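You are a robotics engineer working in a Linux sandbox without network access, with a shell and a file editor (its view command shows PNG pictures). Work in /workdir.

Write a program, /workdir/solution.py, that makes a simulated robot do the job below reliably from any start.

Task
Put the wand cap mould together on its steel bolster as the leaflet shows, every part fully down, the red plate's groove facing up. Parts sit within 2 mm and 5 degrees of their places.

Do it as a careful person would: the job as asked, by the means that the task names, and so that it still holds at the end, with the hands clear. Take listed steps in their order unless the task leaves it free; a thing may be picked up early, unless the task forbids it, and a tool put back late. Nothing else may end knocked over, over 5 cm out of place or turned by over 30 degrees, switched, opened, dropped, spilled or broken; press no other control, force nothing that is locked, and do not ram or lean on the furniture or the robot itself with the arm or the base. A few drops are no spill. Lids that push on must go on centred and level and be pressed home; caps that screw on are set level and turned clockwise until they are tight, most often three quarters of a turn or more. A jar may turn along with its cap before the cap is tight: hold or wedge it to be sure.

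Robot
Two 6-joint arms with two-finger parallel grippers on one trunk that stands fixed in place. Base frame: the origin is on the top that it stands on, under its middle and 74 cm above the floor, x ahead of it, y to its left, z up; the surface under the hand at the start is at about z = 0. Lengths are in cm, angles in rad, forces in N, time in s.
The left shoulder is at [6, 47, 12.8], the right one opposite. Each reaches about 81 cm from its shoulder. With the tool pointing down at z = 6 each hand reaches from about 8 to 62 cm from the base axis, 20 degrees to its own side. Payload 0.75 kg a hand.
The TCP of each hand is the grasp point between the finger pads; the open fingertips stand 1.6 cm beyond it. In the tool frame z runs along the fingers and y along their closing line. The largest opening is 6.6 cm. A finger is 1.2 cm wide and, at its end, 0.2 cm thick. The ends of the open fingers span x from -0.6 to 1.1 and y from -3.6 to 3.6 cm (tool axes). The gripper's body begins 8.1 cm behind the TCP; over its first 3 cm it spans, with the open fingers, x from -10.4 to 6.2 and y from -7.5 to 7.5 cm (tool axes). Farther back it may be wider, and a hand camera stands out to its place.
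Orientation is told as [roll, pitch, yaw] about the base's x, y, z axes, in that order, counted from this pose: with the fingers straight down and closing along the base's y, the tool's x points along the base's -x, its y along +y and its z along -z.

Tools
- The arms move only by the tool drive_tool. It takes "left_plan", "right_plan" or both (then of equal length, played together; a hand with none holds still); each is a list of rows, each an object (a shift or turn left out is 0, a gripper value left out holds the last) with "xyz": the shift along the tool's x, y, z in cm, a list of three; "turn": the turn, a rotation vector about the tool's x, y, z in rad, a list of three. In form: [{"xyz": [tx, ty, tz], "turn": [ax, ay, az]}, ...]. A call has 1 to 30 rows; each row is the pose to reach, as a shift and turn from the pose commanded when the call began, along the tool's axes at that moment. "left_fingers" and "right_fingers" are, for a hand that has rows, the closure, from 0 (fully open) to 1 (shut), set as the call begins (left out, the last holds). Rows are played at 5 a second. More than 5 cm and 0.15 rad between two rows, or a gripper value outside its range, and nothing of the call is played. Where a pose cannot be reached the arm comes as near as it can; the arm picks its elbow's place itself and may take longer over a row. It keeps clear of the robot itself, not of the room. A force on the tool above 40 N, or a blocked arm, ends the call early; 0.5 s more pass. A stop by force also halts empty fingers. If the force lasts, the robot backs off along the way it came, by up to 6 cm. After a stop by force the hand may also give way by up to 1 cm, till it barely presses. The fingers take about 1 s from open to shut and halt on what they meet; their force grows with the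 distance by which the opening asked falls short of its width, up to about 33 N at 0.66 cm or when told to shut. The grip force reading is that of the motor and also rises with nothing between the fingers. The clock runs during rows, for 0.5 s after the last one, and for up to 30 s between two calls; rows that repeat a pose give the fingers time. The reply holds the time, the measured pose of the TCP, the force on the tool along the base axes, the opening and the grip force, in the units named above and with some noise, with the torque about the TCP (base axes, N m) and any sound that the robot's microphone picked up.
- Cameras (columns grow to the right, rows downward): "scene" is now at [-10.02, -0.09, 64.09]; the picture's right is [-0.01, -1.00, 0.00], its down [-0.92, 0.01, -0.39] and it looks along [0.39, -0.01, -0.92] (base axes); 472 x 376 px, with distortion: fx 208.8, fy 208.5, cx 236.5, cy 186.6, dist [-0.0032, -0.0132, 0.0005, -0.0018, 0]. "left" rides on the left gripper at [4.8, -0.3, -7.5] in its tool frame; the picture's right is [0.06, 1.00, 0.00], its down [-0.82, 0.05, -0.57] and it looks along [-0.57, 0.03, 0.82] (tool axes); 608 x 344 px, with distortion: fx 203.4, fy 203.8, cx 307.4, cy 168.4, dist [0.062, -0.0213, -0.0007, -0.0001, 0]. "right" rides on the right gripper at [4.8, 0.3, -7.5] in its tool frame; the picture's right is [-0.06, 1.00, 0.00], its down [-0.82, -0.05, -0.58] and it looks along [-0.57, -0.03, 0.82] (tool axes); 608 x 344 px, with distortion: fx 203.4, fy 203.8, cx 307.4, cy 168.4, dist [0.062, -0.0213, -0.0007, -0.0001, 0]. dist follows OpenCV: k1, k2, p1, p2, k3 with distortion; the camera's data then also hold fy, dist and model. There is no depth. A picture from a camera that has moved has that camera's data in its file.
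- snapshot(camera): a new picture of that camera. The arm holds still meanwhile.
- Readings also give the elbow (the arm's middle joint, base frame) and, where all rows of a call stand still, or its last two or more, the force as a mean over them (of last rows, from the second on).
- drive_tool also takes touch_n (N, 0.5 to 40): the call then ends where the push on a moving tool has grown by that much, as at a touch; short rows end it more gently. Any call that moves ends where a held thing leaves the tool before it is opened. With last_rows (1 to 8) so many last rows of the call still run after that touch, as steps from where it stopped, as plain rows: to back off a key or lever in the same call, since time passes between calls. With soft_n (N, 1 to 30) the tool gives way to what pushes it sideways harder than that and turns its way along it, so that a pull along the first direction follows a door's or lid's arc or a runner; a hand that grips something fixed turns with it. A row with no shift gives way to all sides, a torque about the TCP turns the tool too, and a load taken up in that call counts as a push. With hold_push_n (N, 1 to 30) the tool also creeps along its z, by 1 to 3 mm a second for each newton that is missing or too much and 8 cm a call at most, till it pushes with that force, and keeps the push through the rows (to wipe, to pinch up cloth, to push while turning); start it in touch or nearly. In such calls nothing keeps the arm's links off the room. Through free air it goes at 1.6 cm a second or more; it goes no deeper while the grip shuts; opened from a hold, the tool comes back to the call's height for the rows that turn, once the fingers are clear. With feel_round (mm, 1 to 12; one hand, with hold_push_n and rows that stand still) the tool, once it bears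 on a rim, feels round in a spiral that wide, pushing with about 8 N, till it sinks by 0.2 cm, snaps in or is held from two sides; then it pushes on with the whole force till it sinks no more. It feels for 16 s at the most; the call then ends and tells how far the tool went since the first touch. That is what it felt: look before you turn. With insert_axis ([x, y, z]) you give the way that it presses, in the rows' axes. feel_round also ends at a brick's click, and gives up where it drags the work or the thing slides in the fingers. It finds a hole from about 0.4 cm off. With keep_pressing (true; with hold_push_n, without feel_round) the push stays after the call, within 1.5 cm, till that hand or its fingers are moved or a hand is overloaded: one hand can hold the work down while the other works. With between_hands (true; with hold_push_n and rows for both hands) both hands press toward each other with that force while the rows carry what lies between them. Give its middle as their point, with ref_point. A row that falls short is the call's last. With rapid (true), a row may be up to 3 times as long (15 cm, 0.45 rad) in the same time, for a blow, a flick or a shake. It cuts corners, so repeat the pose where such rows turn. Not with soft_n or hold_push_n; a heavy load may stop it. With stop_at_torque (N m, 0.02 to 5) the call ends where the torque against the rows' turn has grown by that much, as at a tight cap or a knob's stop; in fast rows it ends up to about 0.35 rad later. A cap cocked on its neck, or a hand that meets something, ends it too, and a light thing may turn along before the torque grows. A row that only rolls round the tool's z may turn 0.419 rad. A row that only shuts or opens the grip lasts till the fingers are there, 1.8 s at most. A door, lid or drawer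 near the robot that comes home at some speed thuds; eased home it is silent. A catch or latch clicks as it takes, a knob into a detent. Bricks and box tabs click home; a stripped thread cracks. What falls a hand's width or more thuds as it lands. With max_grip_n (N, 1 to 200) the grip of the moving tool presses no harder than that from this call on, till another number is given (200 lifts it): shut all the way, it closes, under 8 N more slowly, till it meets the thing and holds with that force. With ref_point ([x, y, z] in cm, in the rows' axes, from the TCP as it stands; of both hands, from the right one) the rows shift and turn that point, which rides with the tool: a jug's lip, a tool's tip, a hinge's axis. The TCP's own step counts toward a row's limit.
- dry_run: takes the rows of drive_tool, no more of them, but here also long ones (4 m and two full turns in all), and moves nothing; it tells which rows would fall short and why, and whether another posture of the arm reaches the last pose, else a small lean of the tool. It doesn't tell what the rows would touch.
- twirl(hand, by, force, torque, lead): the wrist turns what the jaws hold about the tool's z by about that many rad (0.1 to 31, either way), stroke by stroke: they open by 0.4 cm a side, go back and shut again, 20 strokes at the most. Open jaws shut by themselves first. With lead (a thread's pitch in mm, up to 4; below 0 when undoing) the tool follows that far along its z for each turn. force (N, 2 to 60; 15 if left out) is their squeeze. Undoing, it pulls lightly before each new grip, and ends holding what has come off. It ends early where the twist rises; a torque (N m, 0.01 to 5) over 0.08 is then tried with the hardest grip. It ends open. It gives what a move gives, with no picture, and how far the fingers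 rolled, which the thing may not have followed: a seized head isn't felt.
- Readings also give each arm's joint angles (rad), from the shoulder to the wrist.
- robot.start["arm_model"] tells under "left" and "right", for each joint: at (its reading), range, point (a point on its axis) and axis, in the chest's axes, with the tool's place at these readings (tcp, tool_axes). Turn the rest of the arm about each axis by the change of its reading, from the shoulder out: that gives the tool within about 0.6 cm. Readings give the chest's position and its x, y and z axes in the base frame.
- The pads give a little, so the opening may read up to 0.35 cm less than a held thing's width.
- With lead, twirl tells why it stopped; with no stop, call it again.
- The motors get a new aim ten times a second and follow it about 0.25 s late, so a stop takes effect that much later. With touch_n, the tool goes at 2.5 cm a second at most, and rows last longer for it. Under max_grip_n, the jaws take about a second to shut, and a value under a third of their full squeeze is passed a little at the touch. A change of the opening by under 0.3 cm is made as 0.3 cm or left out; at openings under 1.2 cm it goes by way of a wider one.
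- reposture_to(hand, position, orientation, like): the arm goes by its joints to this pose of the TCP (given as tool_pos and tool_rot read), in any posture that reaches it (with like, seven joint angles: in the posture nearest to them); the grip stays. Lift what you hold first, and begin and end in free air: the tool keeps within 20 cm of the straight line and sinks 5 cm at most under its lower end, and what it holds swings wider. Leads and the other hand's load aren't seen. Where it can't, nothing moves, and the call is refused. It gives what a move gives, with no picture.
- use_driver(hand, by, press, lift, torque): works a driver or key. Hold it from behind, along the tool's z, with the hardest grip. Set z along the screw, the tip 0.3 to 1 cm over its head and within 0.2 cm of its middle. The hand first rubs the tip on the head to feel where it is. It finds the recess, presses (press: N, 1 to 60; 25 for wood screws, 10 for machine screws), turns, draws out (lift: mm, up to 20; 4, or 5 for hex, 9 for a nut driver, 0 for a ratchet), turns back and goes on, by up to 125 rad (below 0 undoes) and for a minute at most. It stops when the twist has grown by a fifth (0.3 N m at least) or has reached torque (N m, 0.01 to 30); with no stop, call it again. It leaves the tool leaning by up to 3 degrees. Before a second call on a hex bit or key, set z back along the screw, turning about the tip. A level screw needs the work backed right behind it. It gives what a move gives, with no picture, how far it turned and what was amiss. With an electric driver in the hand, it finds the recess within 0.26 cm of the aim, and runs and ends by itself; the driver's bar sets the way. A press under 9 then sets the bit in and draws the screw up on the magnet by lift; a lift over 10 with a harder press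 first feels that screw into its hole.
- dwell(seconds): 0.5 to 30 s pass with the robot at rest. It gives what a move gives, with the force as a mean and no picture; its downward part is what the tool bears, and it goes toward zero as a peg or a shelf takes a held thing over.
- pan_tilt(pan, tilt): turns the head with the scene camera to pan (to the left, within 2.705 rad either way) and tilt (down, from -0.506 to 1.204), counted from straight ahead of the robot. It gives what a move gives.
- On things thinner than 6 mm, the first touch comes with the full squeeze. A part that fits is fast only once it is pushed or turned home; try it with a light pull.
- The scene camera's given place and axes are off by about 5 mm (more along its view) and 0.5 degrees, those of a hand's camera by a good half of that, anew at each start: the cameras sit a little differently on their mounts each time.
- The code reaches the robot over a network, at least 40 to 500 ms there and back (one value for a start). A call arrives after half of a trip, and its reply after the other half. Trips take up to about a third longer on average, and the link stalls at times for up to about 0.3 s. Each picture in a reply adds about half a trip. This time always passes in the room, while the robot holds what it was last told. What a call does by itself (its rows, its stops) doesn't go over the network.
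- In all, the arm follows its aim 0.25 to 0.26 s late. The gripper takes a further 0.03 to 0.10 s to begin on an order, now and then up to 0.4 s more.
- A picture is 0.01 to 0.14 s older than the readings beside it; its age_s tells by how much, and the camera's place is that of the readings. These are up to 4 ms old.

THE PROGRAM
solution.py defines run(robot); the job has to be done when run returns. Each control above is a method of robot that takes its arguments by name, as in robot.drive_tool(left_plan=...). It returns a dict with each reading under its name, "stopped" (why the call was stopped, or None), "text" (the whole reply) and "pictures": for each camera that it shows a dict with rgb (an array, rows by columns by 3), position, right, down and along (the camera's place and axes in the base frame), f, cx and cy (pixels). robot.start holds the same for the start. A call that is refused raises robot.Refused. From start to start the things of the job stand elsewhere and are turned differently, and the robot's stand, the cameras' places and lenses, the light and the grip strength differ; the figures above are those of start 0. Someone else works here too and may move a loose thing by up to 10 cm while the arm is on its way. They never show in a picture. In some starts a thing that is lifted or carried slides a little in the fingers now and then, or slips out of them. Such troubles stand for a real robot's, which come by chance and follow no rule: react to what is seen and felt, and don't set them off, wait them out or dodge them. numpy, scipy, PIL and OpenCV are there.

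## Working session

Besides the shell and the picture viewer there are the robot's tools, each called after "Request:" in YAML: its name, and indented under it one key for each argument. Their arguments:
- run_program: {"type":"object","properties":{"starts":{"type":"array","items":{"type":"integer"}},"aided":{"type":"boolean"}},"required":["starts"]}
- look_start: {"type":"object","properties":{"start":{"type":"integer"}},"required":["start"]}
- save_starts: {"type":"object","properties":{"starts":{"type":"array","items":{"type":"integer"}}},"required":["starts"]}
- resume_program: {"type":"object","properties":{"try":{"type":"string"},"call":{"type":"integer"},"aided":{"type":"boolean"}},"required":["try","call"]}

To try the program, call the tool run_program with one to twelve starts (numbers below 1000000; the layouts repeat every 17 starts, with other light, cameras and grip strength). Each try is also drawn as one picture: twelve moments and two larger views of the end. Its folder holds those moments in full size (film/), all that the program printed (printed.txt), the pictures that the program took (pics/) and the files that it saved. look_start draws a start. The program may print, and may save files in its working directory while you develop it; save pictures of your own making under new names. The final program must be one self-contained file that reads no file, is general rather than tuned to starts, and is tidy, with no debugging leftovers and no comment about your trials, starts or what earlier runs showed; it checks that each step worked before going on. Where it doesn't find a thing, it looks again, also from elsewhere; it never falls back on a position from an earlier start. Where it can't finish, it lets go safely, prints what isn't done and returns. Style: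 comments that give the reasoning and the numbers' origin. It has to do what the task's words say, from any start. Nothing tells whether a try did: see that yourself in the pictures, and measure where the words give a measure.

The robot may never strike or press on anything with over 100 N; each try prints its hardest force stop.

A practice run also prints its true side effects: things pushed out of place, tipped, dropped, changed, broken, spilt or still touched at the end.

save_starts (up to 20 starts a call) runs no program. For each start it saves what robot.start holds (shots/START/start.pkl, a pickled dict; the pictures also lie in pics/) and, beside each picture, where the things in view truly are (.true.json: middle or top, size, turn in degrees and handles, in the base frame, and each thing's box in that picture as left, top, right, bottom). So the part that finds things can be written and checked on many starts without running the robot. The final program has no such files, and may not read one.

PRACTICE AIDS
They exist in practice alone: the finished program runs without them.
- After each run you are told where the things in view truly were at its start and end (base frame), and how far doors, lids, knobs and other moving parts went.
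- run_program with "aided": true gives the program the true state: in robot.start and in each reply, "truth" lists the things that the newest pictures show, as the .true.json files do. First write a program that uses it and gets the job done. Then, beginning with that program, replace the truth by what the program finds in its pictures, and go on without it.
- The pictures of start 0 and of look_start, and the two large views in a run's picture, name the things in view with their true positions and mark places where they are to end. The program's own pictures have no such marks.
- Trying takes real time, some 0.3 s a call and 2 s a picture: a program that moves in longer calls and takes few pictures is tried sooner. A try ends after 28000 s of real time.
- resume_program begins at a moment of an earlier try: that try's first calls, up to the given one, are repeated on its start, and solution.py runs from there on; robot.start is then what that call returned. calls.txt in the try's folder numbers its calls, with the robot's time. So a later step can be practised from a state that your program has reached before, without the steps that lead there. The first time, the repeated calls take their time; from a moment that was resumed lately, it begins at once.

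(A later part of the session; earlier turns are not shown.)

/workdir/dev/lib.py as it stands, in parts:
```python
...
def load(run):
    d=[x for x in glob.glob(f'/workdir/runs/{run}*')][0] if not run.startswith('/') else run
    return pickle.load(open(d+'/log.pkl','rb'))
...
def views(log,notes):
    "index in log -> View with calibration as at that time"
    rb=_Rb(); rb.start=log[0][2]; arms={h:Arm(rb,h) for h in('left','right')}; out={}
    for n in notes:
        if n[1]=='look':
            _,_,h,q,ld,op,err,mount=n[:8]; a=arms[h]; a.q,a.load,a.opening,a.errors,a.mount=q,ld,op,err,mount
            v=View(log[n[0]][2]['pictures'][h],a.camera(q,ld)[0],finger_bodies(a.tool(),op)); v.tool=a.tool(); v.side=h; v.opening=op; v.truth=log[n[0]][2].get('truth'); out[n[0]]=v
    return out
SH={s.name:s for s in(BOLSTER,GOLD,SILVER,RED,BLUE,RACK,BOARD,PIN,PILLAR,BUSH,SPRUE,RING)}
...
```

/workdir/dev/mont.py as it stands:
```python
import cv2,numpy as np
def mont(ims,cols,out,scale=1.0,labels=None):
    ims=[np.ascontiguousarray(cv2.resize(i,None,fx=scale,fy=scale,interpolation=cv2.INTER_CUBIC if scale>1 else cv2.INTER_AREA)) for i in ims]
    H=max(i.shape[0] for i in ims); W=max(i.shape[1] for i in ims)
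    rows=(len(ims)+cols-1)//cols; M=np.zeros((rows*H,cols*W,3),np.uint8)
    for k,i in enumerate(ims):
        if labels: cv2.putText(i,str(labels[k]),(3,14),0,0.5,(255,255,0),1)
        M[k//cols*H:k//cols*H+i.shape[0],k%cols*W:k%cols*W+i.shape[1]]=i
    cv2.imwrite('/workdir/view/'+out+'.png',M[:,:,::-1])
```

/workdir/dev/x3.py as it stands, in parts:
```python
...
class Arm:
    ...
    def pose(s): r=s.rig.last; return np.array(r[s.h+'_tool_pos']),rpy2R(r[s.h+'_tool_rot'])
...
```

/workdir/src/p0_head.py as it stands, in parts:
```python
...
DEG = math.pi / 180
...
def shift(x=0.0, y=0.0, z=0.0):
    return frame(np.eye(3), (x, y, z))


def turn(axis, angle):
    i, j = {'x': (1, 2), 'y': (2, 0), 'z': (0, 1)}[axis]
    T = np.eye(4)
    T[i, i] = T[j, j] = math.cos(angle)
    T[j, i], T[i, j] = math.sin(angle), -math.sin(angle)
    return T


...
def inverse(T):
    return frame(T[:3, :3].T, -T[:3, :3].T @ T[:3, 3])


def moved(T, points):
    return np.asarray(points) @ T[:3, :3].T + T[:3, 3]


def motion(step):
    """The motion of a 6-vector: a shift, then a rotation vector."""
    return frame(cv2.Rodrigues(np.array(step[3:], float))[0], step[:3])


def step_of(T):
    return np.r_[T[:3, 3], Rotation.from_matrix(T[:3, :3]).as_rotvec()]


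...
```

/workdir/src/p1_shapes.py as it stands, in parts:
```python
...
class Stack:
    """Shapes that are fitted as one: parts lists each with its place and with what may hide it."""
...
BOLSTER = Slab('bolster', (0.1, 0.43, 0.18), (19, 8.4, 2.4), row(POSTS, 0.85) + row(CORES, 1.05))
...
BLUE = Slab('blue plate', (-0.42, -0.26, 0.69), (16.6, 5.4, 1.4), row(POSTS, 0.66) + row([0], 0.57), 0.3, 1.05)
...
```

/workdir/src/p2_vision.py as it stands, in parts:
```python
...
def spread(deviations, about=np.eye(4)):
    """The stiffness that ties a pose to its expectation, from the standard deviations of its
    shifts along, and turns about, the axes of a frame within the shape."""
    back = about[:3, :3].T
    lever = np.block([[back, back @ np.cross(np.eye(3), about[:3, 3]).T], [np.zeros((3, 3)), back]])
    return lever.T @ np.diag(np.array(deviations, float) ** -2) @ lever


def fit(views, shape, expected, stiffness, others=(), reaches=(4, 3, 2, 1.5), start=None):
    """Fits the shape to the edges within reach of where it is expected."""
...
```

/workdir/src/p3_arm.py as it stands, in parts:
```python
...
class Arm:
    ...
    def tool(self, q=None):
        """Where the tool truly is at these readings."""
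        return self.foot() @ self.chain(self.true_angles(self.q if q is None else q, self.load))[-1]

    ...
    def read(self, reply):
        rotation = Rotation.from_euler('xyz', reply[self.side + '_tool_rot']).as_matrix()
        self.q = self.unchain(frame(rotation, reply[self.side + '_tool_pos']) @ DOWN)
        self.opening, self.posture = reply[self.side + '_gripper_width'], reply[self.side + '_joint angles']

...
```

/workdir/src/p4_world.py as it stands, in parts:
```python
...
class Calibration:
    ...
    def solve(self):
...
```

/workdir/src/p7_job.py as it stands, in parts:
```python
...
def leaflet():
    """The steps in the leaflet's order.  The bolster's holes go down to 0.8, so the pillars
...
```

Request:
run_program:
  starts: [34,35,39,41,44,46]
  aided: true

```text
start 34: the program ran to its end; ended at 1509 s after 854 calls; force stops 0; side effects: none; picture: runs/018_start34/film.png
truly, at the start (base frame, cm): mould bolster middle [32.4, 2.9, 1.2], turned -89.0 degrees; gold stripper plate middle [34.8, 36.0, 2.1], turned 0.0 degrees; silver cavity plate middle [22.6, -4.7, 1.1], turned -97.0 degrees; red runner plate middle [34.8, 44.5, 2.1], turned 0.0 degrees; blue top plate middle [34.8, 27.5, 2.3], turned 0.0 degrees; core pin middle [15.6, -8.9, 2.3], turned -10.0 degrees; core pin middle [43.0, -14.4, 2.3], turned 23.0 degrees; core pin middle [8.6, -27.7, 2.3], turned -112.0 degrees; core pin middle [18.3, -22.5, 2.3], turned -127.0 degrees; guide pillar middle [36.8, -14.5, 4.1], turned -90.0 degrees; guide bush middle [36.8, -24.9, 1.7], turned -90.0 degrees; guide pillar middle [36.8, -19.7, 4.1], turned -90.0 degrees; guide bush middle [41.8, 3.5, 1.1], turned 3.0 degrees; sprue bush middle [24.1, -36.6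, 1.4], turned -138.0 degrees; locating ring middle [37.7, -45.0, 0.6], turned -167.0 degrees; core rack middle [33.8, -25.3, 0.7], turned -90.0 degrees
truly, at the end (base frame, cm): mould bolster middle [32.4, 2.9, 1.2], turned -89.0 degrees; gold stripper plate middle [32.4, 2.9, 2.9], turned 91.0 degrees; silver cavity plate middle [32.4, 2.9, 4.5], turned -89.0 degrees; red runner plate middle [32.5, 2.9, 6.1], turned 91.0 degrees; blue top plate middle [32.5, 2.9, 7.3], turned 91.0 degrees; guide pillar middle [32.3, 9.7, 4.3], turned 70.0 degrees; guide pillar middle [32.6, -3.9, 4.3], turned 18.0 degrees; sprue bush middle [32.5, 2.9, 8.1], turned 98.0 degrees; locating ring middle [32.5, 2.8, 8.6], turned -60.0 degrees; blue hose plug middle [47.1, 50.2, 0.7], turned 180.0 degrees; black hose plug middle [47.1, -45.7, 0.7], turned 0.0 degrees; plate board middle [34.8, 31.7, 0.8], turned -90.0 degrees; blue hose plug middle [51.5, 50.2, 0.7], turned -180.0 degrees; black hose plug middle [51.5, -45.7, 0.7], turned 0.0 degrees; blue air hose middle [49.3, 39.1, 0.4]; core rack middle [33.8, -25.2, 0.7], turned -90.0 degrees
blue plate: the left arm was stopped: stopped in row 6 (left hand): the held thing left the tool; the commanded pose is now the measured one
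locating ring: the right arm was stopped: stopped in row 11 (right hand): the held thing left the tool; the commanded pose is now the measured one
The mould is assembled.
real 1561 s, cpu 166 s

start 35: the program ran to its end; ended at 1483 s after 785 calls; force stops 0; side effects: none; picture: runs/018_start35/film.png
truly, at the start (base frame, cm): mould bolster middle [29.3, 2.8, 1.2], turned -78.0 degrees; gold stripper plate middle [34.3, 36.2, 2.1], turned -1.0 degrees; silver cavity plate middle [34.0, 19.2, 2.7], turned -1.0 degrees; red runner plate middle [34.5, 44.7, 2.1], turned -1.0 degrees; blue top plate middle [34.2, 27.7, 2.3], turned -1.0 degrees; core pin middle [32.6, -47.4, 2.3], turned 16.0 degrees; core pin middle [40.8, 4.4, 2.3], turned 48.0 degrees; core pin middle [15.5, -34.2, 2.3], turned -44.0 degrees; core pin middle [21.1, -34.4, 2.3], turned -180.0 degrees; guide pillar middle [35.2, -13.1, 4.1], turned -89.0 degrees; guide bush middle [35.4, -23.5, 1.7], turned -89.0 degrees; guide pillar middle [35.3, -18.3, 4.1], turned -89.0 degrees; guide bush middle [42.7, -34.9, 1.1], turned -5.0 degrees; sprue bush middle [10.7, -23.9, 1.4], turned -153.0 degrees; locating ring middle [41.7, -16.2, 0.6], turned -59.0 degrees; core rack middle [32.4, -23.9, 0.7], turned -89.0 degrees
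truly, at the end (base frame, cm): mould bolster middle [29.3, 2.8, 1.2], turned -78.0 degrees; gold stripper plate middle [29.3, 2.8, 2.9], turned 102.0 degrees; silver cavity plate middle [29.3, 2.8, 4.5], turned 102.0 degrees; red runner plate middle [29.3, 2.7, 6.1], turned 102.0 degrees; blue top plate middle [29.2, 2.6, 7.3], turned 102.0 degrees; guide pillar middle [27.9, 9.4, 4.3], turned 64.0 degrees; guide pillar middle [30.7, -3.9, 4.3], turned -152.0 degrees; sprue bush middle [29.2, 2.6, 8.1], turned 125.0 degrees; locating ring middle [29.2, 2.6, 8.6], turned -2.0 degrees; blue hose plug middle [47.1, 50.2, 0.7], turned 180.0 degrees; black hose plug middle [47.1, -45.7, 0.7], turned 0.0 degrees; plate board middle [34.3, 31.9, 0.8], turned -91.0 degrees; blue hose plug middle [51.5, 50.2, 0.7], turned -180.0 degrees; black hose plug middle [51.5, -45.7, 0.7], turned 0.0 degrees; blue air hose middle [49.3, 39.0, 0.4]; blue hose plug middle [55.6, 50.2, 0.7], turned 180.0 degrees
core pin: the core pin is not where it was
silver plate: the left arm was stopped: stopped in row 8 (left hand): the held thing left the tool; the commanded pose is now the measured one
The mould is assembled.
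real 1447 s, cpu 178 s

start 39: the program ran to its end; ended at 1259 s after 729 calls; force stops 0; side effects: none; picture: runs/018_start39/film.png
truly, at the start (base frame, cm): mould bolster middle [29.6, 1.7, 1.2], turned -82.0 degrees; gold stripper plate middle [34.8, 35.9, 2.1], turned 0.0 degrees; silver cavity plate middle [34.8, 18.9, 2.7], turned 0.0 degrees; red runner plate middle [34.8, 44.4, 2.1], turned 0.0 degrees; blue top plate middle [34.8, 27.4, 2.3], turned 0.0 degrees; core pin middle [27.2, -44.0, 2.3], turned 105.0 degrees; core pin middle [41.8, -25.2, 2.3], turned 163.0 degrees; core pin middle [18.4, -21.8, 2.3], turned -147.0 degrees; core pin middle [13.6, -25.0, 2.3], turned -39.0 degrees; guide pillar middle [36.8, -14.5, 4.1], turned -90.0 degrees; guide bush middle [36.8, -24.9, 1.7], turned -90.0 degrees; guide pillar middle [36.8, -19.7, 4.1], turned -90.0 degrees; guide bush middle [42.9, -9.7, 1.1], turned 170.0 degrees; sprue bush middle [14.2, -36.5, 1.4], turned -165.0 degrees; locating ring middle [42.4, -16.4, 1.3], turned 1.0 degrees; core rack middle [33.8, -25.3, 0.7], turned -90.0 degrees
truly, at the end (base frame, cm): mould bolster middle [29.6, 1.7, 1.2], turned -82.0 degrees; gold stripper plate middle [29.6, 1.7, 2.9], turned 99.0 degrees; silver cavity plate middle [29.7, 1.8, 4.5], turned 99.0 degrees; red runner plate middle [29.7, 1.7, 6.1], turned 99.0 degrees; blue top plate middle [29.7, 1.8, 7.3], turned 99.0 degrees; guide pillar middle [28.6, 8.5, 4.3], turned 84.0 degrees; guide pillar middle [30.7, -5.0, 4.3], turned -141.0 degrees; sprue bush middle [29.7, 1.8, 8.1], turned 84.0 degrees; locating ring middle [29.7, 1.8, 8.6], turned 82.0 degrees; blue hose plug middle [47.1, 50.2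, 0.7], turned 180.0 degrees; black hose plug middle [47.1, -45.7, 0.7], turned 0.0 degrees; plate board middle [34.8, 31.7, 0.8], turned -90.0 degrees; blue hose plug middle [51.5, 50.2, 0.7], turned -180.0 degrees; black hose plug middle [51.5, -45.7, 0.7], turned 0.0 degrees; blue air hose middle [49.3, 39.0, 0.4]; blue hose plug middle [55.6, 50.2, 0.7], turned 180.0 degrees
The mould is assembled.
real 1269 s, cpu 128 s

start 41: the program ran to its end; ended at 1190 s after 727 calls; force stops 0; side effects: none; picture: runs/018_start41/film.png
truly, at the start (base frame, cm): mould bolster middle [32.7, -3.3, 1.2], turned -89.0 degrees; gold stripper plate middle [34.8, 31.0, 2.1], turned 0.0 degrees; silver cavity plate middle [34.8, 14.0, 2.7], turned 0.0 degrees; red runner plate middle [34.8, 39.5, 2.1], turned 0.0 degrees; blue top plate middle [34.8, 22.5, 2.3], turned 0.0 degrees; core pin middle [24.7, -0.5, 2.3], turned -87.0 degrees; core pin middle [41.9, 0.1, 2.3], turned 173.0 degrees; core pin middle [30.0, -29.9, 2.9], turned -90.0 degrees; core pin middle [14.1, -25.5, 2.3], turned -30.0 degrees; guide pillar middle [36.6, -19.4, 4.1], turned -90.0 degrees; guide bush middle [36.6, -29.8, 1.7], turned -90.0 degrees; guide pillar middle [36.6, -24.6, 4.1], turned -90.0 degrees; guide bush middle [21.7, -46.2, 1.1], turned 178.0 degrees; sprue bush middle [13.6, -33.7, 1.4], turned 117.0 degrees; locating ring middle [45.4, -34.7, 0.9], turned 60.0 degrees; mould leaflet middle [59.0, -2.7, 13.3], turned -83.0 degrees
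truly, at the end (base frame, cm): mould bolster middle [32.7, -3.3, 1.2], turned -89.0 degrees; gold stripper plate middle [32.7, -3.3, 2.9], turned 91.0 degrees; silver cavity plate middle [32.6, -3.3, 4.5], turned 91.0 degrees; red runner plate middle [32.7, -3.4, 6.1], turned 91.0 degrees; blue top plate middle [32.7, -3.4, 7.3], turned 91.0 degrees; guide pillar middle [32.5, 3.4, 4.3], turned 139.0 degrees; guide pillar middle [32.8, -10.2, 4.3], turned -74.0 degrees; sprue bush middle [32.7, -3.4, 8.1], turned -129.0 degrees; locating ring middle [32.7, -3.5, 8.6], turned 120.0 degrees; black hose plug middle [47.1, -50.7, 0.7], turned 0.0 degrees; blue hose plug middle [47.1, 45.2, 0.7], turned 180.0 degrees; core rack middle [33.6, -30.2, 0.7], turned -90.0 degrees; blue hose plug middle [51.5, 45.2, 0.7], turned -180.0 degrees; black hose plug middle [51.5, -50.7, 0.7], turned 0.0 degrees; plate board middle [34.8, 26.7, 0.8], turned -90.0 degrees; black air hose middle [49.3, -39.5, 0.4]
The mould is assembled.
real 1269 s, cpu 134 s

start 44: the program ran to its end; ended at 1234 s after 736 calls; force stops 0; side effects: none; picture: runs/018_start44/film.png
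truly, at the start (base frame, cm): mould bolster middle [32.8, 3.7, 1.2], turned -89.0 degrees; gold stripper plate middle [34.8, 36.0, 2.1], turned 0.0 degrees; silver cavity plate middle [34.8, 19.0, 2.7], turned 0.0 degrees; red runner plate middle [34.8, 44.5, 2.1], turned 0.0 degrees; blue top plate middle [34.8, 27.5, 2.3], turned 0.0 degrees; core pin middle [25.5, 4.8, 2.3], turned 3.0 degrees; core pin middle [41.3, -5.2, 2.3], turned -159.0 degrees; core pin middle [24.9, -26.0, 2.3], turned -173.0 degrees; core pin middle [12.0, -32.7, 2.3], turned -116.0 degrees; guide pillar middle [36.8, -14.5, 4.1], turned -90.0 degrees; guide bush middle [36.8, -24.9, 1.7], turned -90.0 degrees; guide pillar middle [36.8, -19.7, 4.1], turned -90.0 degrees; guide bush middle [13.0, -7.7, 1.1], turned 99.0 degrees; sprue bush middle [13.1, -24.4, 1.4], turned -9.0 degrees; locating ring middle [29.7, -18.9, 2.0], turned -111.0 degrees; plate board middle [34.8, 31.7, 0.8], turned -90.0 degrees
truly, at the end (base frame, cm): mould bolster middle [32.8, 3.7, 1.2], turned -89.0 degrees; gold stripper plate middle [32.8, 3.8, 2.9], turned 91.0 degrees; silver cavity plate middle [32.8, 3.8, 4.5], turned 91.0 degrees; red runner plate middle [32.8, 3.8, 6.1], turned 91.0 degrees; blue top plate middle [32.8, 3.7, 7.3], turned 91.0 degrees; guide pillar middle [32.9, -3.0, 4.3], turned 16.0 degrees; sprue bush middle [32.8, 3.8, 8.1], turned -128.0 degrees; locating ring middle [32.8, 3.8, 8.6], turned -64.0 degrees; blue hose plug middle [47.1, 50.2, 0.7], turned 180.0 degrees; black hose plug middle [47.1, -45.7, 0.7], turned 0.0 degrees; plate board middle [34.8, 31.7, 0.8], turned -90.0 degrees; blue hose plug middle [51.5, 50.2, 0.7], turned -180.0 degrees; black hose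 plug middle [51.5, -45.7, 0.7], turned 0.0 degrees; blue air hose middle [49.3, 39.1, 0.4]; core rack middle [33.8, -25.3, 0.7], turned -90.0 degrees; blue hose plug middle [55.6, 50.2, 0.7], turned 180.0 degrees
locating ring: the locating ring is not where it was
The mould is assembled.
real 1319 s, cpu 138 s

start 46: the program ran to its end; ended at 1435 s after 866 calls; force stops 0; side effects: none; picture: runs/018_start46/film.png
truly, at the start (base frame, cm): mould bolster middle [29.9, -3.2, 1.2], turned -90.0 degrees; gold stripper plate middle [34.8, 31.0, 2.1], turned 0.0 degrees; silver cavity plate middle [21.8, 14.1, 2.0], turned 7.0 degrees; red runner plate middle [34.8, 39.5, 2.1], turned 0.0 degrees; blue top plate middle [34.8, 22.5, 2.3], turned 0.0 degrees; core pin middle [44.7, -45.3, 0.9], turned 93.0 degrees; core pin middle [16.6, 0.4, 2.3], turned 28.0 degrees; core pin middle [16.0, -28.2, 2.3], turned 50.0 degrees; core pin middle [22.8, -29.0, 2.3], turned -117.0 degrees; guide pillar middle [36.8, -19.5, 4.1], turned -90.0 degrees; guide bush middle [36.8, -29.9, 1.7], turned -90.0 degrees; guide pillar middle [36.8, -24.7, 4.1], turned -90.0 degrees; guide bush middle [41.9, -10.8, 1.1], turned 3.0 degrees; sprue bush middle [16.7, -34.0, 1.4], turned 52.0 degrees; locating ring middle [33.0, -47.4, 0.6], turned 176.0 degrees; plate board middle [34.8, 26.7, 0.8], turned -90.0 degrees
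truly, at the end (base frame, cm): mould bolster middle [29.9, -3.2, 1.2], turned -90.0 degrees; gold stripper plate middle [29.9, -3.3, 2.9], turned 90.0 degrees; silver cavity plate middle [29.8, -3.3, 4.5], turned 90.0 degrees; red runner plate middle [29.9, -3.2, 6.1], turned 90.0 degrees; blue top plate middle [29.8, -3.2, 7.3], turned 90.0 degrees; guide pillar middle [29.8, 3.6, 4.3], turned 138.0 degrees; guide pillar middle [29.9, -10.0, 4.3], turned -74.0 degrees; sprue bush middle [29.8, -3.3, 8.1], turned -36.0 degrees; locating ring middle [29.8, -3.3, 8.6], turned -47.0 degrees; blue hose plug middle [47.1, 45.2, 0.7], turned 180.0 degrees; black hose plug middle [47.2, -50.7, 0.7], turned 0.0 degrees; core rack middle [33.8, -30.3, 0.7], turned -90.0 degrees; blue hose plug middle [51.5, 45.2, 0.7], turned -180.0 degrees; black hose plug middle [51.5, -50.7, 0.7], turned 0.0 degrees; plate board middle [34.8, 26.7, 0.8], turned -90.0 degrees; black air hose middle [49.3, -39.5, 0.4]
core pin: the core pin is not where it was
The mould is assembled.
real 1485 s, cpu 153 s
```

```bash
cd /workdir && export OMP_NUM_THREADS=1; python - <<'EOF'
exec(open('/workdir/dev/lib.py').read())
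log,notes=load('018_start35')
i=max(k for k in range(len(log)) if log[k][2].get('truth'))
for t in log[i][2]['truth'][:9]: print(t)
EOF
ls runs/018_start35; python dev/show.py 018_start35 0 2000 -lower -cal -guess -scan -scene | cut -c1-170 | tail -130
```

```text
{'name': 'mould bolster', 'centre': [29.3, 2.8, 1.2], 'size': [19.0, 8.4, 2.4], 'yaw': -78.0, 'tilt': 0, 'foot_top_z': [0.0, 2.4]}
{'name': 'gold stripper plate', 'centre': [29.3, 2.8, 2.9], 'size': [16.6, 5.4, 1.0], 'yaw': 102.0, 'tilt': 0, 'foot_top_z': [2.4, 3.4]}
{'name': 'silver cavity plate', 'centre': [29.3, 2.8, 4.5], 'size': [16.6, 5.4, 2.2], 'yaw': 102.0, 'tilt': 0, 'foot_top_z': [3.4, 5.6]}
{'name': 'red runner plate', 'centre': [29.3, 2.7, 6.1], 'size': [16.6, 5.4, 1.0], 'yaw': 102.0, 'tilt': 0, 'foot_top_z': [5.6, 6.6]}
{'name': 'blue top plate', 'centre': [29.2, 2.6, 7.3], 'size': [16.6, 5.4, 1.4], 'yaw': 102.0, 'tilt': 0, 'foot_top_z': [6.6, 8.0]}
{'name': 'core pin', 'centre': [30.1, -1.0, 3.1], 'size': [2.0, 2.0, 4.5], 'yaw': -56.0, 'tilt': 0, 'foot_top_z': [0.8, 5.3]}
{'name': 'core pin', 'centre': [28.5, 6.6, 3.1], 'size': [2.0, 2.0, 4.5], 'yaw': -100.0, 'tilt': 0, 'foot_top_z': [0.8, 5.3]}
{'name': 'core pin', 'centre': [29.6, 1.5, 3.1], 'size': [2.0, 2.0, 4.5], 'yaw': -171.0, 'tilt': 0, 'foot_top_z': [0.8, 5.3]}
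{'name': 'core pin', 'centre': [29.0, 4.1, 3.1], 'size': [2.0, 2.0, 4.5], 'yaw': 61.0, 'tilt': 0, 'foot_top_z': [0.8, 5.3]}
calls.txt
film
film.png
log.pkl
pics
printed.txt
solution.py
329 fit pre core pin @[ 15.79 -34.04  -0.03]t0 0.70 [-0.01 -0.01  0.02 -0.13  0.27  0.99] 0.87
330 shut core pin 1.50
335 fit grip core pin @[22.69 -4.78  4.93]t1 0.84 [-0.06 -0.02  0.08 -0.19  0.24 -0.04]
335 fit mould bolster @[29.24  3.   -0.05]t0 1.00 [ 0.04  0.   -0.05 -0.02 -0.02 -0.06] 81
338 fit mould bolster @[29.25  3.04 -0.04]t0 1.00 [ 0.    0.02 -0.04 -0.02 -0.07 -0.01] 62
349 fit grip core pin @[29.53  1.87  0.72]t0 0.77 [ 0.04  0.02  0.01  0.12 -0.07  0.02]
349 lowered core pin -0.03 0.10 [1.5999999999999999] @[-0.04 -0.08 -0.03]t0
356 fit mould bolster @[29.29  3.03 -0.  ]t0 0.99 [ 0.03  0.05 -0.   -0.04  0.   -0.03] 96
356 fit seat core pin @[29.5   1.76  0.74]t1 0.73 [ 0.01 -0.01 -0.06 -1.05  0.16 -0.  ] 0.95
356 plan core pin right @[ 32.82 -47.    -0.  ]t0 @[0.6  0.   4.09]t168
360 fit pre core pin @[ 32.91 -46.97  -0.06]t0 0.75 [ 0.09  0.04 -0.06  0.17 -0.03 -4.19] 0.88
367 reached [ 0.03 -0.02 -0.05]
368 fit pre core pin @[ 32.9  -46.96  -0.13]t0 0.69 [-0.01  0.   -0.06  0.01  0.4  -1.22] 0.79
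369 shut core pin 1.50
374 fit grip core pin @[23.35 -7.25  4.95]t1 0.87 [-0.03 -0.01  0.11 -0.29  0.54 -0.06]
374 fit mould bolster @[29.26  3.   -0.07]t0 0.99 [ 0.05  0.02 -0.07  0.03  0.04 -0.  ] 83
377 fit mould bolster @[29.25  3.06 -0.06]t0 1.00 [-0.01  0.02 -0.06  0.   -0.08 -0.04] 54
386 fit grip core pin @[30.09 -0.74  0.89]t1 0.70 [ 0.01 -0.   -0.04 -0.01 -0.12 -0.  ]
386 lowered core pin 0.10 0.10 [1.5999999999999999] @[ 0.03 -0.01  0.14]t1
394 fit mould bolster @[29.29  3.09 -0.03]t0 1.00 [-0.03  0.07 -0.03 -0.13  0.06 -0.05] 138
394 fit seat core pin @[30.1  -0.85  0.78]t2 0.66 [ 0.09  0.02 -0.02 -0.9  -1.34 -0.  ] 0.97
394 plan gold plate left @[33.98 36.36  1.6 ]t0 @[-0.6   0.    1.74]t168
400 fit pre gold plate @[33.94 36.42  1.53]t1 0.90 [ 0.04 -0.06 -0.07 -0.65  0.02  0.06] 0.90
407 reached [ 0.03 -0.    0.  ]
408 fit pre gold plate @[33.91 36.4   1.53]t0 0.89 [ 0.03  0.02 -0.    0.21 -0.06 -0.07] 0.89
409 shut gold plate 5.34
414 fit grip gold plate @[40.65  0.23 10.75]t1 0.89 [-0.02 -0.08  0.05  0.1   0.27  0.15]
414 fit mould bolster @[29.3   2.98 -0.04]t0 0.95 [ 0.07  0.05 -0.04 -0.12 -0.05 -0.04] 120
433 fit grip gold plate @[29.27  2.92  2.46]t1 0.90 [ 0.02 -0.01  0.    0.06 -0.23  0.08]
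433 lowered gold plate 0.08 0.30 [5.4, 2.9] @[-0.04  0.05  0.08]t1
440 fit mould bolster @[29.25  3.07 -0.05]t0 0.99 [-0.02  0.02 -0.05  0.04  0.01  0.06] 108
440 fit seat gold plate @[29.2   2.95  2.48]t1 0.97 [ 0.09 -0.05  0.08  0.08  0.56  0.34] 0.93
440 plan silver plate left @[33.8  19.41  1.6 ]t0 @[-0.6   0.    2.19]t168
444 fit pre silver plate @[33.77 19.45  1.59]t0 0.84 [ 0.02 -0.04 -0.01 -0.07 -0.29  0.01] 0.84
450 reached [-0.02  0.05  0.08]
451 fit pre silver plate @[33.76 19.45  1.57]t0 0.74 [ 0.02 -0.   -0.03  0.19  0.16 -0.04] 0.74
452 shut silver plate 5.37
453 trouble the left arm was stopped: stopped in row 8 (left hand): the held thing left the tool; the commanded pose is now the measured one
468 plan silver plate left @[33.88 19.28  1.6 ]t0 @[-0.6   0.    2.19]t168
471 fit pre silver plate @[33.85 19.34  1.61]t0 0.86 [ 0.03 -0.06  0.01 -0.19 -0.25 -0.06] 0.86
478 reached [ 0.02 -0.03  0.01]
479 fit pre silver plate @[33.85 19.33  1.57]t0 0.71 [ 0.    0.   -0.05  0.22  0.04  0.04] 0.71
480 shut silver plate 5.37
485 fit slid silver plate @[40.71  0.14 10.72]t1 0.70 [-0.02 -0.08  0.06  0.3  -0.26 -0.16]
485 fit grip silver plate @[40.71  0.14 10.72]t1 0.69 [-0.01 -0.08  0.06  0.3  -0.25 -0.17]
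485 fit mould bolster @[29.34  2.89 -0.04]t0 0.97 [ 0.17  0.07 -0.04 -0.17  0.08 -0.04] 138
503 fit grip silver plate @[29.25  2.78  3.43]t0 0.80 [-0.02 -0.   -0.   -0.01  0.13 -0.  ]
503 lowered silver plate 0.06 0.10 [4.4, 1.9] @[-0.04 -0.04  0.05]t0
510 fit mould bolster @[29.22  3.08 -0.15]t0 0.98 [-0.04 -0.01 -0.15  0.1   0.06 -0.19] 103
510 fit seat silver plate @[29.25  2.89  3.5 ]t0 0.94 [ 0.15 -0.02  0.1   0.34 -0.11 -0.16] 0.90
510 plan guide bush right @[ 36.05 -23.05   0.59]t0 @[0.72 0.49 2.59]t153
517 fit pre guide bush @[ 35.58 -23.11   0.57]t0 0.53 [-0.47 -0.06 -0.02  0.   -0.    0.05] 0.91
524 reached [-0.03 -0.02  0.04]
525 fit pre guide bush @[ 35.58 -23.09   0.69]t0 0.70 [ 0.01  0.01  0.12 -0.01  0.   -0.19] 0.88
526 shut guide bush 1.67
531 fit slid guide bush @[36.74  6.89 10.16]t8 0.80 [-0.07  0.01  0.1   0.11  7.99  0.05]
531 fit grip guide bush @[36.74  6.89 10.16]t8 0.80 [-0.07  0.01  0.1   0.11  7.99  0.05]
531 fit mould bolster @[29.31  2.94  0.06]t0 0.84 [ 0.11  0.05  0.06 -0.03  0.21 -0.04] 136
534 fit mould bolster @[29.29  2.97  0.09]t0 0.80 [0.08 0.03 0.09 0.15 0.32 0.01] 208
547 fit grip guide bush @[27.92  9.75  5.01]t1 0.76 [ 0.1   0.05 -0.08  0.02 -0.09  0.  ]
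547 lowered guide bush 1.37 1.43 [4.4, 2.1999999999999997] @[-0.11 -0.05  1.47]t1
554 fit mould bolster @[29.26  3.    0.03]t0 0.89 [ 0.04  0.01  0.03  0.07  0.13 -0.1 ] 391
565 pressed guide bush -0.08 1.43
571 fit mould bolster @[29.31  3.01 -0.02]t0 0.90 [ 0.05  0.06 -0.02 -0.04 -0.07 -0.47] 251
571 fit seat guide bush @[27.8   9.69  3.4 ]t0 0.49 [0. 0. 0. 0. 0. 0.] [0.49 0.17 0.12 0.02 0.01 0.01 0.01 0.01 0.01]
571 plan guide bush right @[ 43.32 -34.21  -0.04]t0 @[0.53 0.27 2.59]t168
575 fit pre guide bush @[ 42.94 -34.39  -0.06]t0 0.59 [-0.38 -0.17 -0.02  0.04 -0.06 -2.35] 0.96
582 reached [0.06 0.03 0.01]
583 fit pre guide bush @[ 42.87 -34.38  -0.14]t0 0.72 [-0.06 -0.   -0.08  0.03 -0.08  0.79] 0.91
584 shut guide bush 1.67
589 fit grip guide bush @[22.88 -5.32 10.43]t0 0.82 [-0.03  0.01 -0.09 -0.09 -0.28 -0.01]
589 fit mould bolster @[29.27  2.94  0.01]t0 0.93 [ 0.1   0.    0.01  0.12  0.13 -0.32] 156
592 fit mould bolster @[29.27  3.04 -0.05]t0 0.88 [ 0.01  0.03 -0.05  0.2   0.15 -0.24] 169
605 fit grip guide bush @[30.63 -3.57  4.83]t0 0.94 [ 0.04  0.   -0.16  0.04  0.04  0.01]
605 lowered guide bush 1.34 1.63 [4.4, 2.1999999999999997] @[-0.04 -0.01  1.51]t0
612 fit mould bolster @[29.29  3.03 -0.01]t1 0.95 [ 0.02  0.04 -0.01  0.36  0.45 -0.08] 214
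621 pressed guide bush 0.03 1.33
627 fit mould bolster @[29.24  3.09 -0.05]t0 0.97 [-0.05  0.01 -0.05 -0.03  0.23 -0.09] 297
627 fit seat guide bush @[30.68 -3.61  3.4 ]t0 0.35 [0. 0. 0. 0. 0. 0.] [0.35 0.16 0.11 0.03 0.02 0.01 0.01 0.01 0.01]
627 plan red plate left @[34.08 44.69  1.94]t3 @[-0.6   0.    1.74]t168
633 fit pre red plate @[34.06 44.83  1.53]t1 0.98 [-0.   -0.15 -0.4  -1.46  1.74 -0.29] 0.98
640 reached [-0.06  0.    0.04]
641 fit pre red plate @[34.06 44.84  1.51]t0 0.97 [-0.   -0.01 -0.02 -0.37  0.23 -0.01] 0.97
642 shut red plate 5.34
647 fit grip red plate @[39.55  5.01 10.45]t0 0.91 [ 0.01 -0.06  0.03  0.1  -0.29  0.12]
647 fit mould bolster @[29.35  2.94  0.08]t0 0.91 [ 0.12  0.08  0.08 -0.11 -0.18 -0.08] 152
659 fit grip red plate @[29.3   2.88  5.62]t0 0.93 [-0.04 -0.03  0.07 -0.13 -0.09 -0.08]
659 lowered red plate -0.02 0.19 [2.2] @[-0.07  0.01 -0.1 ]t0
666 fit mould bolster @[29.19  3.01  0.14]t0 0.99 [ 0.01 -0.06  0.14 -0.19  0.05 -0.  ] 86
666 fit seat red plate @[29.33  2.96  5.34]t0 0.96 [ 0.1   0.07 -0.26  0.07 -0.04 -0.06] 0.89
666 plan blue plate left @[33.89 27.87  1.6 ]t0 @[-0.6   0.    1.84]t168
670 fit pre blue plate @[33.93 27.92  1.48]t0 0.88 [-0.03 -0.04 -0.12  0.07 -0.31 -0.02] 0.88
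677 reached [-0.03  0.06 -0.1 ]
678 fit pre blue plate @[33.92 27.95  1.47]t0 0.85 [ 0.01 -0.03 -0.02 -0.11 -0.02  0.03] 0.85
679 shut blue plate 5.37
684 fit grip blue plate @[40.65  0.27 10.79]t1 0.87 [ 0.02 -0.08 -0.02  0.18  0.25 -0.28]
684 fit mould bolster @[29.33  2.94 -0.02]t0 0.84 [ 0.12  0.07 -0.02 -0.01 -0.07 -0.04] 155
695 fit grip blue plate @[29.3   2.8   6.67]t0 0.88 [ 0.02 -0.01  0.   -0.25 -0.16 -0.19]
695 lowered blue plate 0.07 0.25 [1.2000000000000002] @[0.02 0.02 0.07]t1
702 fit mould bolster @[29.23  3.04 -0.  ]t0 1.00 [-0.   -0.01 -0.    0.   -0.    0.01] 44
702 fit seat blue plate @[29.27  2.86  6.56]t0 0.93 [ 0.18 -0.01 -0.04 -0.21  0.16  0.1 ] 0.95
702 plan sprue bush right @[ 11.23 -23.76  -0.  ]t0 @[ 0.7  -0.03  2.95]t160
709 fit pre sprue bush @[ 10.95 -23.81   0.04]t0 1.00 [-0.29 -0.03  0.05  0.05  0.03  0.05] 0.88
716 reached [-0.04 -0.03 -0.02]
717 fit pre sprue bush @[ 10.93 -23.81   0.03]t0 0.95 [-0.03  0.   -0.01  0.05  0.09  0.07] 0.86
718 shut sprue bush 2.24
723 fit grip sprue bush @[22.53 -3.41 10.68]t1 0.87 [-0.03 -0.    0.03 -0.05  0.68 -0.02]
723 fit mould bolster @[29.27  2.88 -0.07]t0 0.90 [ 0.17 -0.01 -0.07 -0.02  0.1  -0.02] 62
726 fit mould bolster @[29.25  3.01  0.1 ]t0 0.88 [ 0.03  0.    0.1  -0.01  0.25  0.24] 88
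734 fit grip sprue bush @[29.31  2.99  6.85]t0 0.85 [ 0.02  0.   -0.05  0.02  0.38  0.01]
734 lowered sprue bush 0.00 0.26 [1.2999999999999998] @[ 0.03 -0.02  0.06]t0
742 fit mould bolster @[29.28  2.93 -0.05]t0 0.91 [ 0.12  0.01 -0.05 -0.13  0.09 -0.1 ] 107
742 fit seat sprue bush @[29.32  3.11  6.6 ]t1 0.75 [-0.05  0.09 -0.1   1.28  0.37 -0.  ] 0.76
742 plan locating ring right @[ 41.93 -15.81  -0.15]t1 @[0.1  0.03 2.17]t164
745 fit pre locating ring @[ 41.79 -15.73  -0.26]t2 0.78 [-0.14  0.08 -0.12 -0.55 -1.1   0.01] 0.91
751 reached [-0.05 -0.01  0.03]
752 fit pre locating ring @[ 41.83 -15.76  -0.27]t2 0.57 [ 0.05 -0.03 -0.01 -0.29 -0.05 -0.  ] 0.86
753 shut locating ring 4.73
757 fit slid locating ring @[38.16 -0.19 12.26]t0 0.61 [-0.02 -0.03  0.04 -0.18  0.05  0.08]
757 fit grip locating ring @[38.15 -0.19 12.26]t0 0.60 [-0.01 -0.03  0.03 -0.2   0.08  0.08]
757 fit mould bolster @[29.25  3.04  0.11]t0 1.00 [ 0.    0.01  0.11 -0.04  0.03 -0.07] 56
760 fit mould bolster @[29.25  2.98 -0.09]t0 0.98 [ 0.06 -0.01 -0.09 -0.02 -0.01 -0.07] 54
769 fit slid locating ring @[29.26  2.87  8.03]t0 0.71 [ 0.05  0.01 -0.11 -0.16  0.28  0.04]
769 fit grip locating ring @[29.27  2.89  8.02]t0 0.69 [ 0.04  0.01 -0.08 -0.18  0.08  0.04]
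769 lowered locating ring 0.10 0.10 [1.5] @[-0.02  0.    0.17]t0
776 fit mould bolster @[29.27  2.93 -0.09]t0 0.86 [ 0.12 -0.   -0.09 -0.08  0.04  0.01] 98
776 fit seat locating ring @[29.22  2.97  8.2 ]t5 0.75 [ 0.06 -0.04  0.2   5.24  0.62  0.  ] 0.97
780 fit mould bolster @[29.28  2.94  0.08]t0 1.00 [ 0.1   0.01  0.08 -0.01 -0.03 -0.02] 60
780 fit seat locating ring @[29.27  2.93  7.93]t2 0.65 [ 0.12 -0.   -0.07  1.68  0.84  2.15] 0.80
453 drive_tool {'stopped': 'stopped in row 8 (left hand): the held thing left the tool; the commanded pose is now the measured one'}
```

View /workdir/runs/018_start35/film.png

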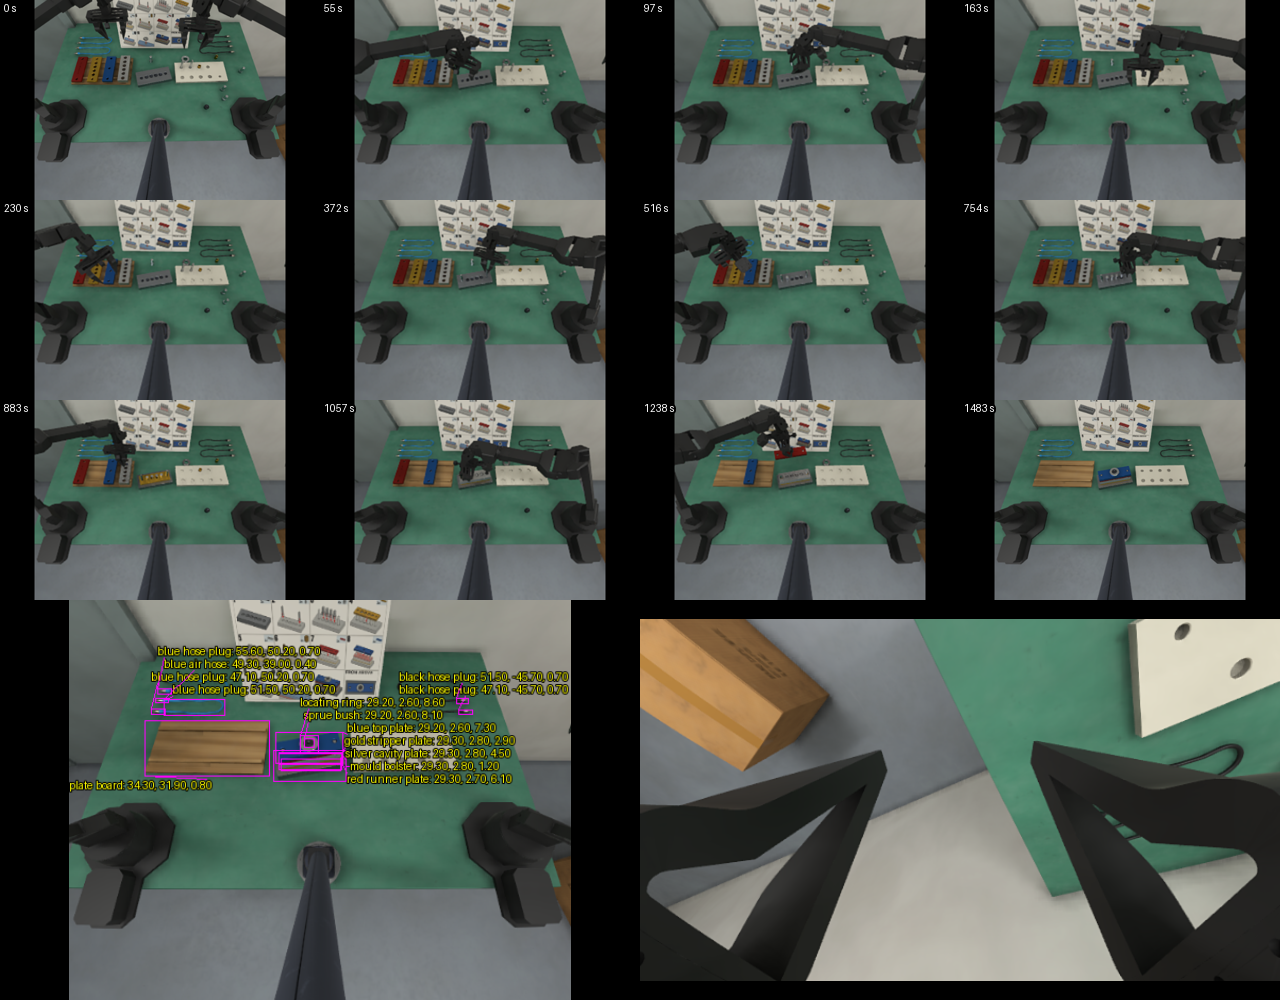

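```bash
cd /workdir && export OMP_NUM_THREADS=1; cat > dev/an37.py <<'EOF'
exec(open('/workdir/dev/lib.py').read())
S=spread([0.2,0.2,0.2,0.005,0.005,0.006])
def rel(view,shape,place,B,others_p,others_b):
    fp=fit([view],Stack([(shape,place)]),B,S,others_p); fb=fit([view],BOLSTER,B,S,others_b)
    hp,hb=[(f.information+S)@step_of(inverse(B)@f.pose) for f in(fp,fb)]
    A=np.eye(6)[:,[0,1,5]]; Ip,Ib=fp.information,fb.information
    K=np.linalg.inv(Ip+Ib+S)
    H=A.T@(Ip-Ip@K@Ip)@A; g=A.T@(hp-Ip@K@(hp+hb))
    return H,g,fp,fb
if __name__=='__main__':
  for run in sys.argv[1:]:
    log,notes=load(run); V=views(log,notes); seats=leaflet()
    tr={}
    for k,a,r in log:
        for t in r.get('truth') or (): tr[t['name']]=t
    b=tr['mould bolster']; Rb=turn('z',b['yaw']*DEG)[:2,:2]
    print(run,{k:(Rb.T@(np.array(tr[k]['centre'][:2])-b['centre'][:2])).round(2) for k in('gold stripper plate','silver cavity plate','red runner plate','blue top plate','locating ring')})
    last=[n for n in notes if n[1]=='lowered' and n[2]=='blue plate'][-1][0]
    m=[n for n in notes if n[1]=='fit' and n[2]=='mould'][-1]; B=m[4]@inverse(motion(m[6]))
    print('  aim',[ (n[6][:2].round(2)) for n in notes if n[1]=='fit' and n[2]=='mould' and n[0]<last][-1], 'sits',[n for n in notes if n[1]=='lowered' and n[2]=='blue plate'][-1][6][:2,3].round(2))
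    HH,gg=np.zeros((3,3)),np.zeros(3)
    for i in [n[0] for n in notes if n[1]=='fit' and n[2]=='mould' and n[0]>last]:
        v=V[i]; pl=[(s,B@x.place) for x in seats if not x.shape.round for s in x.shape.solids]
        held=[n for n in notes if n[1]=='fit' and n[2]=='grip' and n[0]<=i and n[0]>i-5 and v.opening<6]
        car=[(s,v.tool@inverse(V[held[-1][0]].tool)@held[-1][4]) for s in SH[held[-1][3]].solids] if held else []
        top=[(s,B@x.place) for x in seats[-2:] for s in x.shape.solids if [n for n in notes if n[1]=='lowered' and n[2]==x.shape.name][-1][0]<i]
        H,g,fp,fb=rel(v,BLUE,shift(z=6.6),B,car+top,pl+car+top); HH+=H; gg+=g
        P=np.diag([1/.3**2,1/.3**2,1/.03**2]); C=np.linalg.inv(H+P)
        print('  ',i,v.side,moved(inverse(B),v.pose[:3,3]).round(0),(C@g).round(2)[:2],'sd',np.sqrt(np.diag(C)).round(2)[:2],'%.2f %d %.2f %d'%(fp.support,fp.count,fb.support,fb.count))
    print('   all',np.linalg.solve(HH,gg).round(3),np.sqrt(np.diag(np.linalg.inv(HH))).round(3))
EOF
python dev/an37.py 018_start34 018_start35 018_start39 018_start41 018_start44 018_start46
```

```text
018_start34 {'gold stripper plate': array([0., 0.]), 'silver cavity plate': array([0., 0.]), 'red runner plate': array([0. , 0.1]), 'blue top plate': array([0. , 0.1]), 'locating ring': array([0.1, 0.1])}
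  aim [-0.01 -0.  ] sits [ 0.01 -0.02]
   661 left [ -2. -10.  23.] [0.07 0.07] sd [0.05 0.03] 0.91 141 1.00 43
   683 right [-1. -7. 22.] [0.03 0.09] sd [0.05 0.05] 0.94 74 1.00 36
   686 right [-1.  1. 21.] [-0.11  0.11] sd [0.17 0.04] 0.85 92 1.00 29
   700 right [-1.  9. 22.] [0.08 0.08] sd [0.05 0.03] 0.89 85 0.98 54
   703 right [-1.  1. 22.] [-0.13  0.12] sd [0.17 0.04] 0.81 96 1.00 30
   718 right [ 1. -8. 21.] [-0.11  0.08] sd [0.05 0.05] 0.94 109 1.00 37
   830 right [10.  5. 20.] [-0.    0.08] sd [0.3  0.04] 1.00 58 1.00 37
   833 right [ 6. -3. 19.] [-0.01  0.07] sd [0.08 0.04] 0.96 55 1.00 37
   850 right [-1. -9. 20.] [0.05 0.07] sd [0.04 0.02] 0.93 91 1.00 77
   all [0.024 0.082 0.001] [0.019 0.012 0.001]
018_start35 {'gold stripper plate': array([0., 0.]), 'silver cavity plate': array([0., 0.]), 'red runner plate': array([ 0.1 , -0.02]), 'blue top plate': array([ 0.17, -0.14]), 'locating ring': array([ 0.17, -0.14])}
  aim [0.12 0.07] sits [0.02 0.02]
   702 left [ -4. -10.  23.] [0.19 0.  ] sd [0.04 0.03] 0.94 158 1.00 44
   723 right [ 4. -7. 22.] [ 0.12 -0.01] sd [0.17 0.04] 0.92 62 1.00 29
   726 right [-1.  1. 21.] [0.02 0.01] sd [0.17 0.04] 0.88 88 1.00 28
   742 right [ 1. -9. 20.] [ 0.13 -0.05] sd [0.04 0.02] 0.92 111 1.00 77
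   757 right [10.  5. 20.] [ 0.   -0.03] sd [0.3  0.04] 1.00 56 1.00 36
   760 right [ 5. -3. 19.] [ 0.18 -0.03] sd [0.09 0.04] 0.96 54 1.00 35
   776 right [ 1. -9. 20.] [ 0.14 -0.06] sd [0.04 0.02] 0.85 98 1.00 77
   780 right [ 2.  7. 21.] [ 0.18 -0.03] sd [0.06 0.04] 1.00 59 1.00 70
   all [ 0.159 -0.034 -0.001] [0.021 0.011 0.001]
018_start39 {'gold stripper plate': array([0., 0.]), 'silver cavity plate': array([-0.09,  0.11]), 'red runner plate': array([0.01, 0.1 ]), 'blue top plate': array([-0.09,  0.11]), 'locating ring': array([-0.09,  0.11])}
  aim [0.03 0.07] sits [ 0.04 -0.04]
   645 left [ -3. -10.  22.] [0.05 0.18] sd [0.04 0.03] 0.94 151 1.00 43
   666 right [ 5. -8. 23.] [ 0.15 -0.12] sd [0.06 0.04] 0.72 85 1.00 50
   669 right [-0.  0. 22.] [0.  0.2] sd [0.06 0.03] 0.95 110 0.99 84
   685 right [ 1. -9. 20.] [0.03 0.09] sd [0.04 0.02] 0.92 120 1.00 78
   702 right [11.  6. 20.] [-0.    0.06] sd [0.3  0.04] 1.00 63 0.92 37
   705 right [ 7. -2. 20.] [-0.09  0.14] sd [0.18 0.04] 1.00 44 1.00 36
   724 right [ 1. -9. 20.] [-0.04  0.13] sd [0.04 0.03] 0.87 105 1.00 78
   all [0.017 0.105 0.004] [0.019 0.012 0.001]
018_start41 {'gold stripper plate': array([0., 0.]), 'silver cavity plate': array([-0. , -0.1]), 'red runner plate': array([ 0.1, -0. ]), 'blue top plate': array([ 0.1, -0. ]), 'locating ring': array([ 0.2, -0. ])}
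  aim [0.03 0.03] sits [0.02 0.02]
   639 left [ -2. -10.  23.] [ 0.11 -0.03] sd [0.05 0.03] 0.94 145 1.00 44
   660 right [ 6. -6. 22.] [ 0.14 -0.  ] sd [0.06 0.03] 0.81 79 1.00 77
   663 right [ 1.  2. 21.] [ 0.03 -0.01] sd [0.04 0.03] 0.84 105 1.00 71
   678 right [ 6. -4. 21.] [0.08 0.05] sd [0.03 0.03] 0.92 154 1.00 62
   696 right [ 4.  5. 21.] [ 0.05 -0.01] sd [0.11 0.04] 0.93 71 1.00 34
   699 right [ 4. -3. 20.] [0.08 0.05] sd [0.17 0.04] 0.99 68 1.00 33
   716 right [ 0. -8. 21.] [-0.17  0.02] sd [0.06 0.05] 0.88 93 1.00 40
   720 right [ 0.  8. 21.] [0.   0.01] sd [0.3  0.03] 0.97 37 1.00 77
   723 right [-6. -6. 20.] [0.09 0.05] sd [0.03 0.03] 0.83 142 1.00 52
   all [ 0.07   0.014 -0.005] [0.015 0.011 0.001]
018_start44 {'gold stripper plate': array([-0.1,  0. ]), 'silver cavity plate': array([-0.1,  0. ]), 'red runner plate': array([-0.1,  0. ]), 'blue top plate': array([0., 0.]), 'locating ring': array([-0.1,  0. ])}
  aim [0.01 0.03] sits [ 0.07 -0.07]
   635 left [  4. -10.  22.] [0.02 0.01] sd [0.04 0.03] 1.00 127 1.00 81
   656 right [-1. -8. 22.] [-0.03  0.01] sd [0.05 0.05] 0.89 82 1.00 39
   659 right [-1.  0. 22.] [0.08 0.04] sd [0.05 0.04] 0.91 107 1.00 67
   675 right [ 1. -8. 21.] [-0.01 -0.01] sd [0.05 0.05] 0.99 113 1.00 37
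   713 right [10.  4. 20.] [-0.07 -0.02] sd [0.09 0.04] 0.97 95 1.00 53
   716 right [ 5. -4. 20.] [ 0.09 -0.  ] sd [0.08 0.04] 0.91 58 1.00 39
   732 right [ 3. -8. 20.] [-0.01 -0.02] sd [0.04 0.03] 0.90 111 1.00 78
   all [0.011 0.003 0.   ] [0.018 0.012 0.001]
018_start46 {'gold stripper plate': array([ 0.1, -0. ]), 'silver cavity plate': array([ 0.1, -0.1]), 'red runner plate': array([0., 0.]), 'blue top plate': array([-0. , -0.1]), 'locating ring': array([ 0.1, -0.1])}
  aim [0.14 0.04] sits [-0.01  0.04]
   786 left [ -2. -10.  23.] [-0.08 -0.1 ] sd [0.05 0.03] 0.96 143 1.00 44
   806 right [-2.  7. 22.] [-0.07 -0.07] sd [0.08 0.03] 0.87 111 1.00 49
   809 right [-2. -1. 21.] [-0.07 -0.04] sd [0.17 0.03] 0.92 96 1.00 46
   825 right [-1. -9. 20.] [-0.08 -0.1 ] sd [0.04 0.02] 0.96 111 1.00 78
   843 right [ 4.  5. 21.] [-0.1  -0.14] sd [0.07 0.04] 0.96 79 1.00 43
   846 right [ 4. -3. 20.] [-0.02 -0.12] sd [0.17 0.04] 0.97 64 1.00 37
   862 right [ 0. -8. 21.] [-0.07 -0.12] sd [0.05 0.04] 0.99 95 1.00 40
   all [-0.08  -0.095 -0.001] [0.022 0.012 0.001]
```

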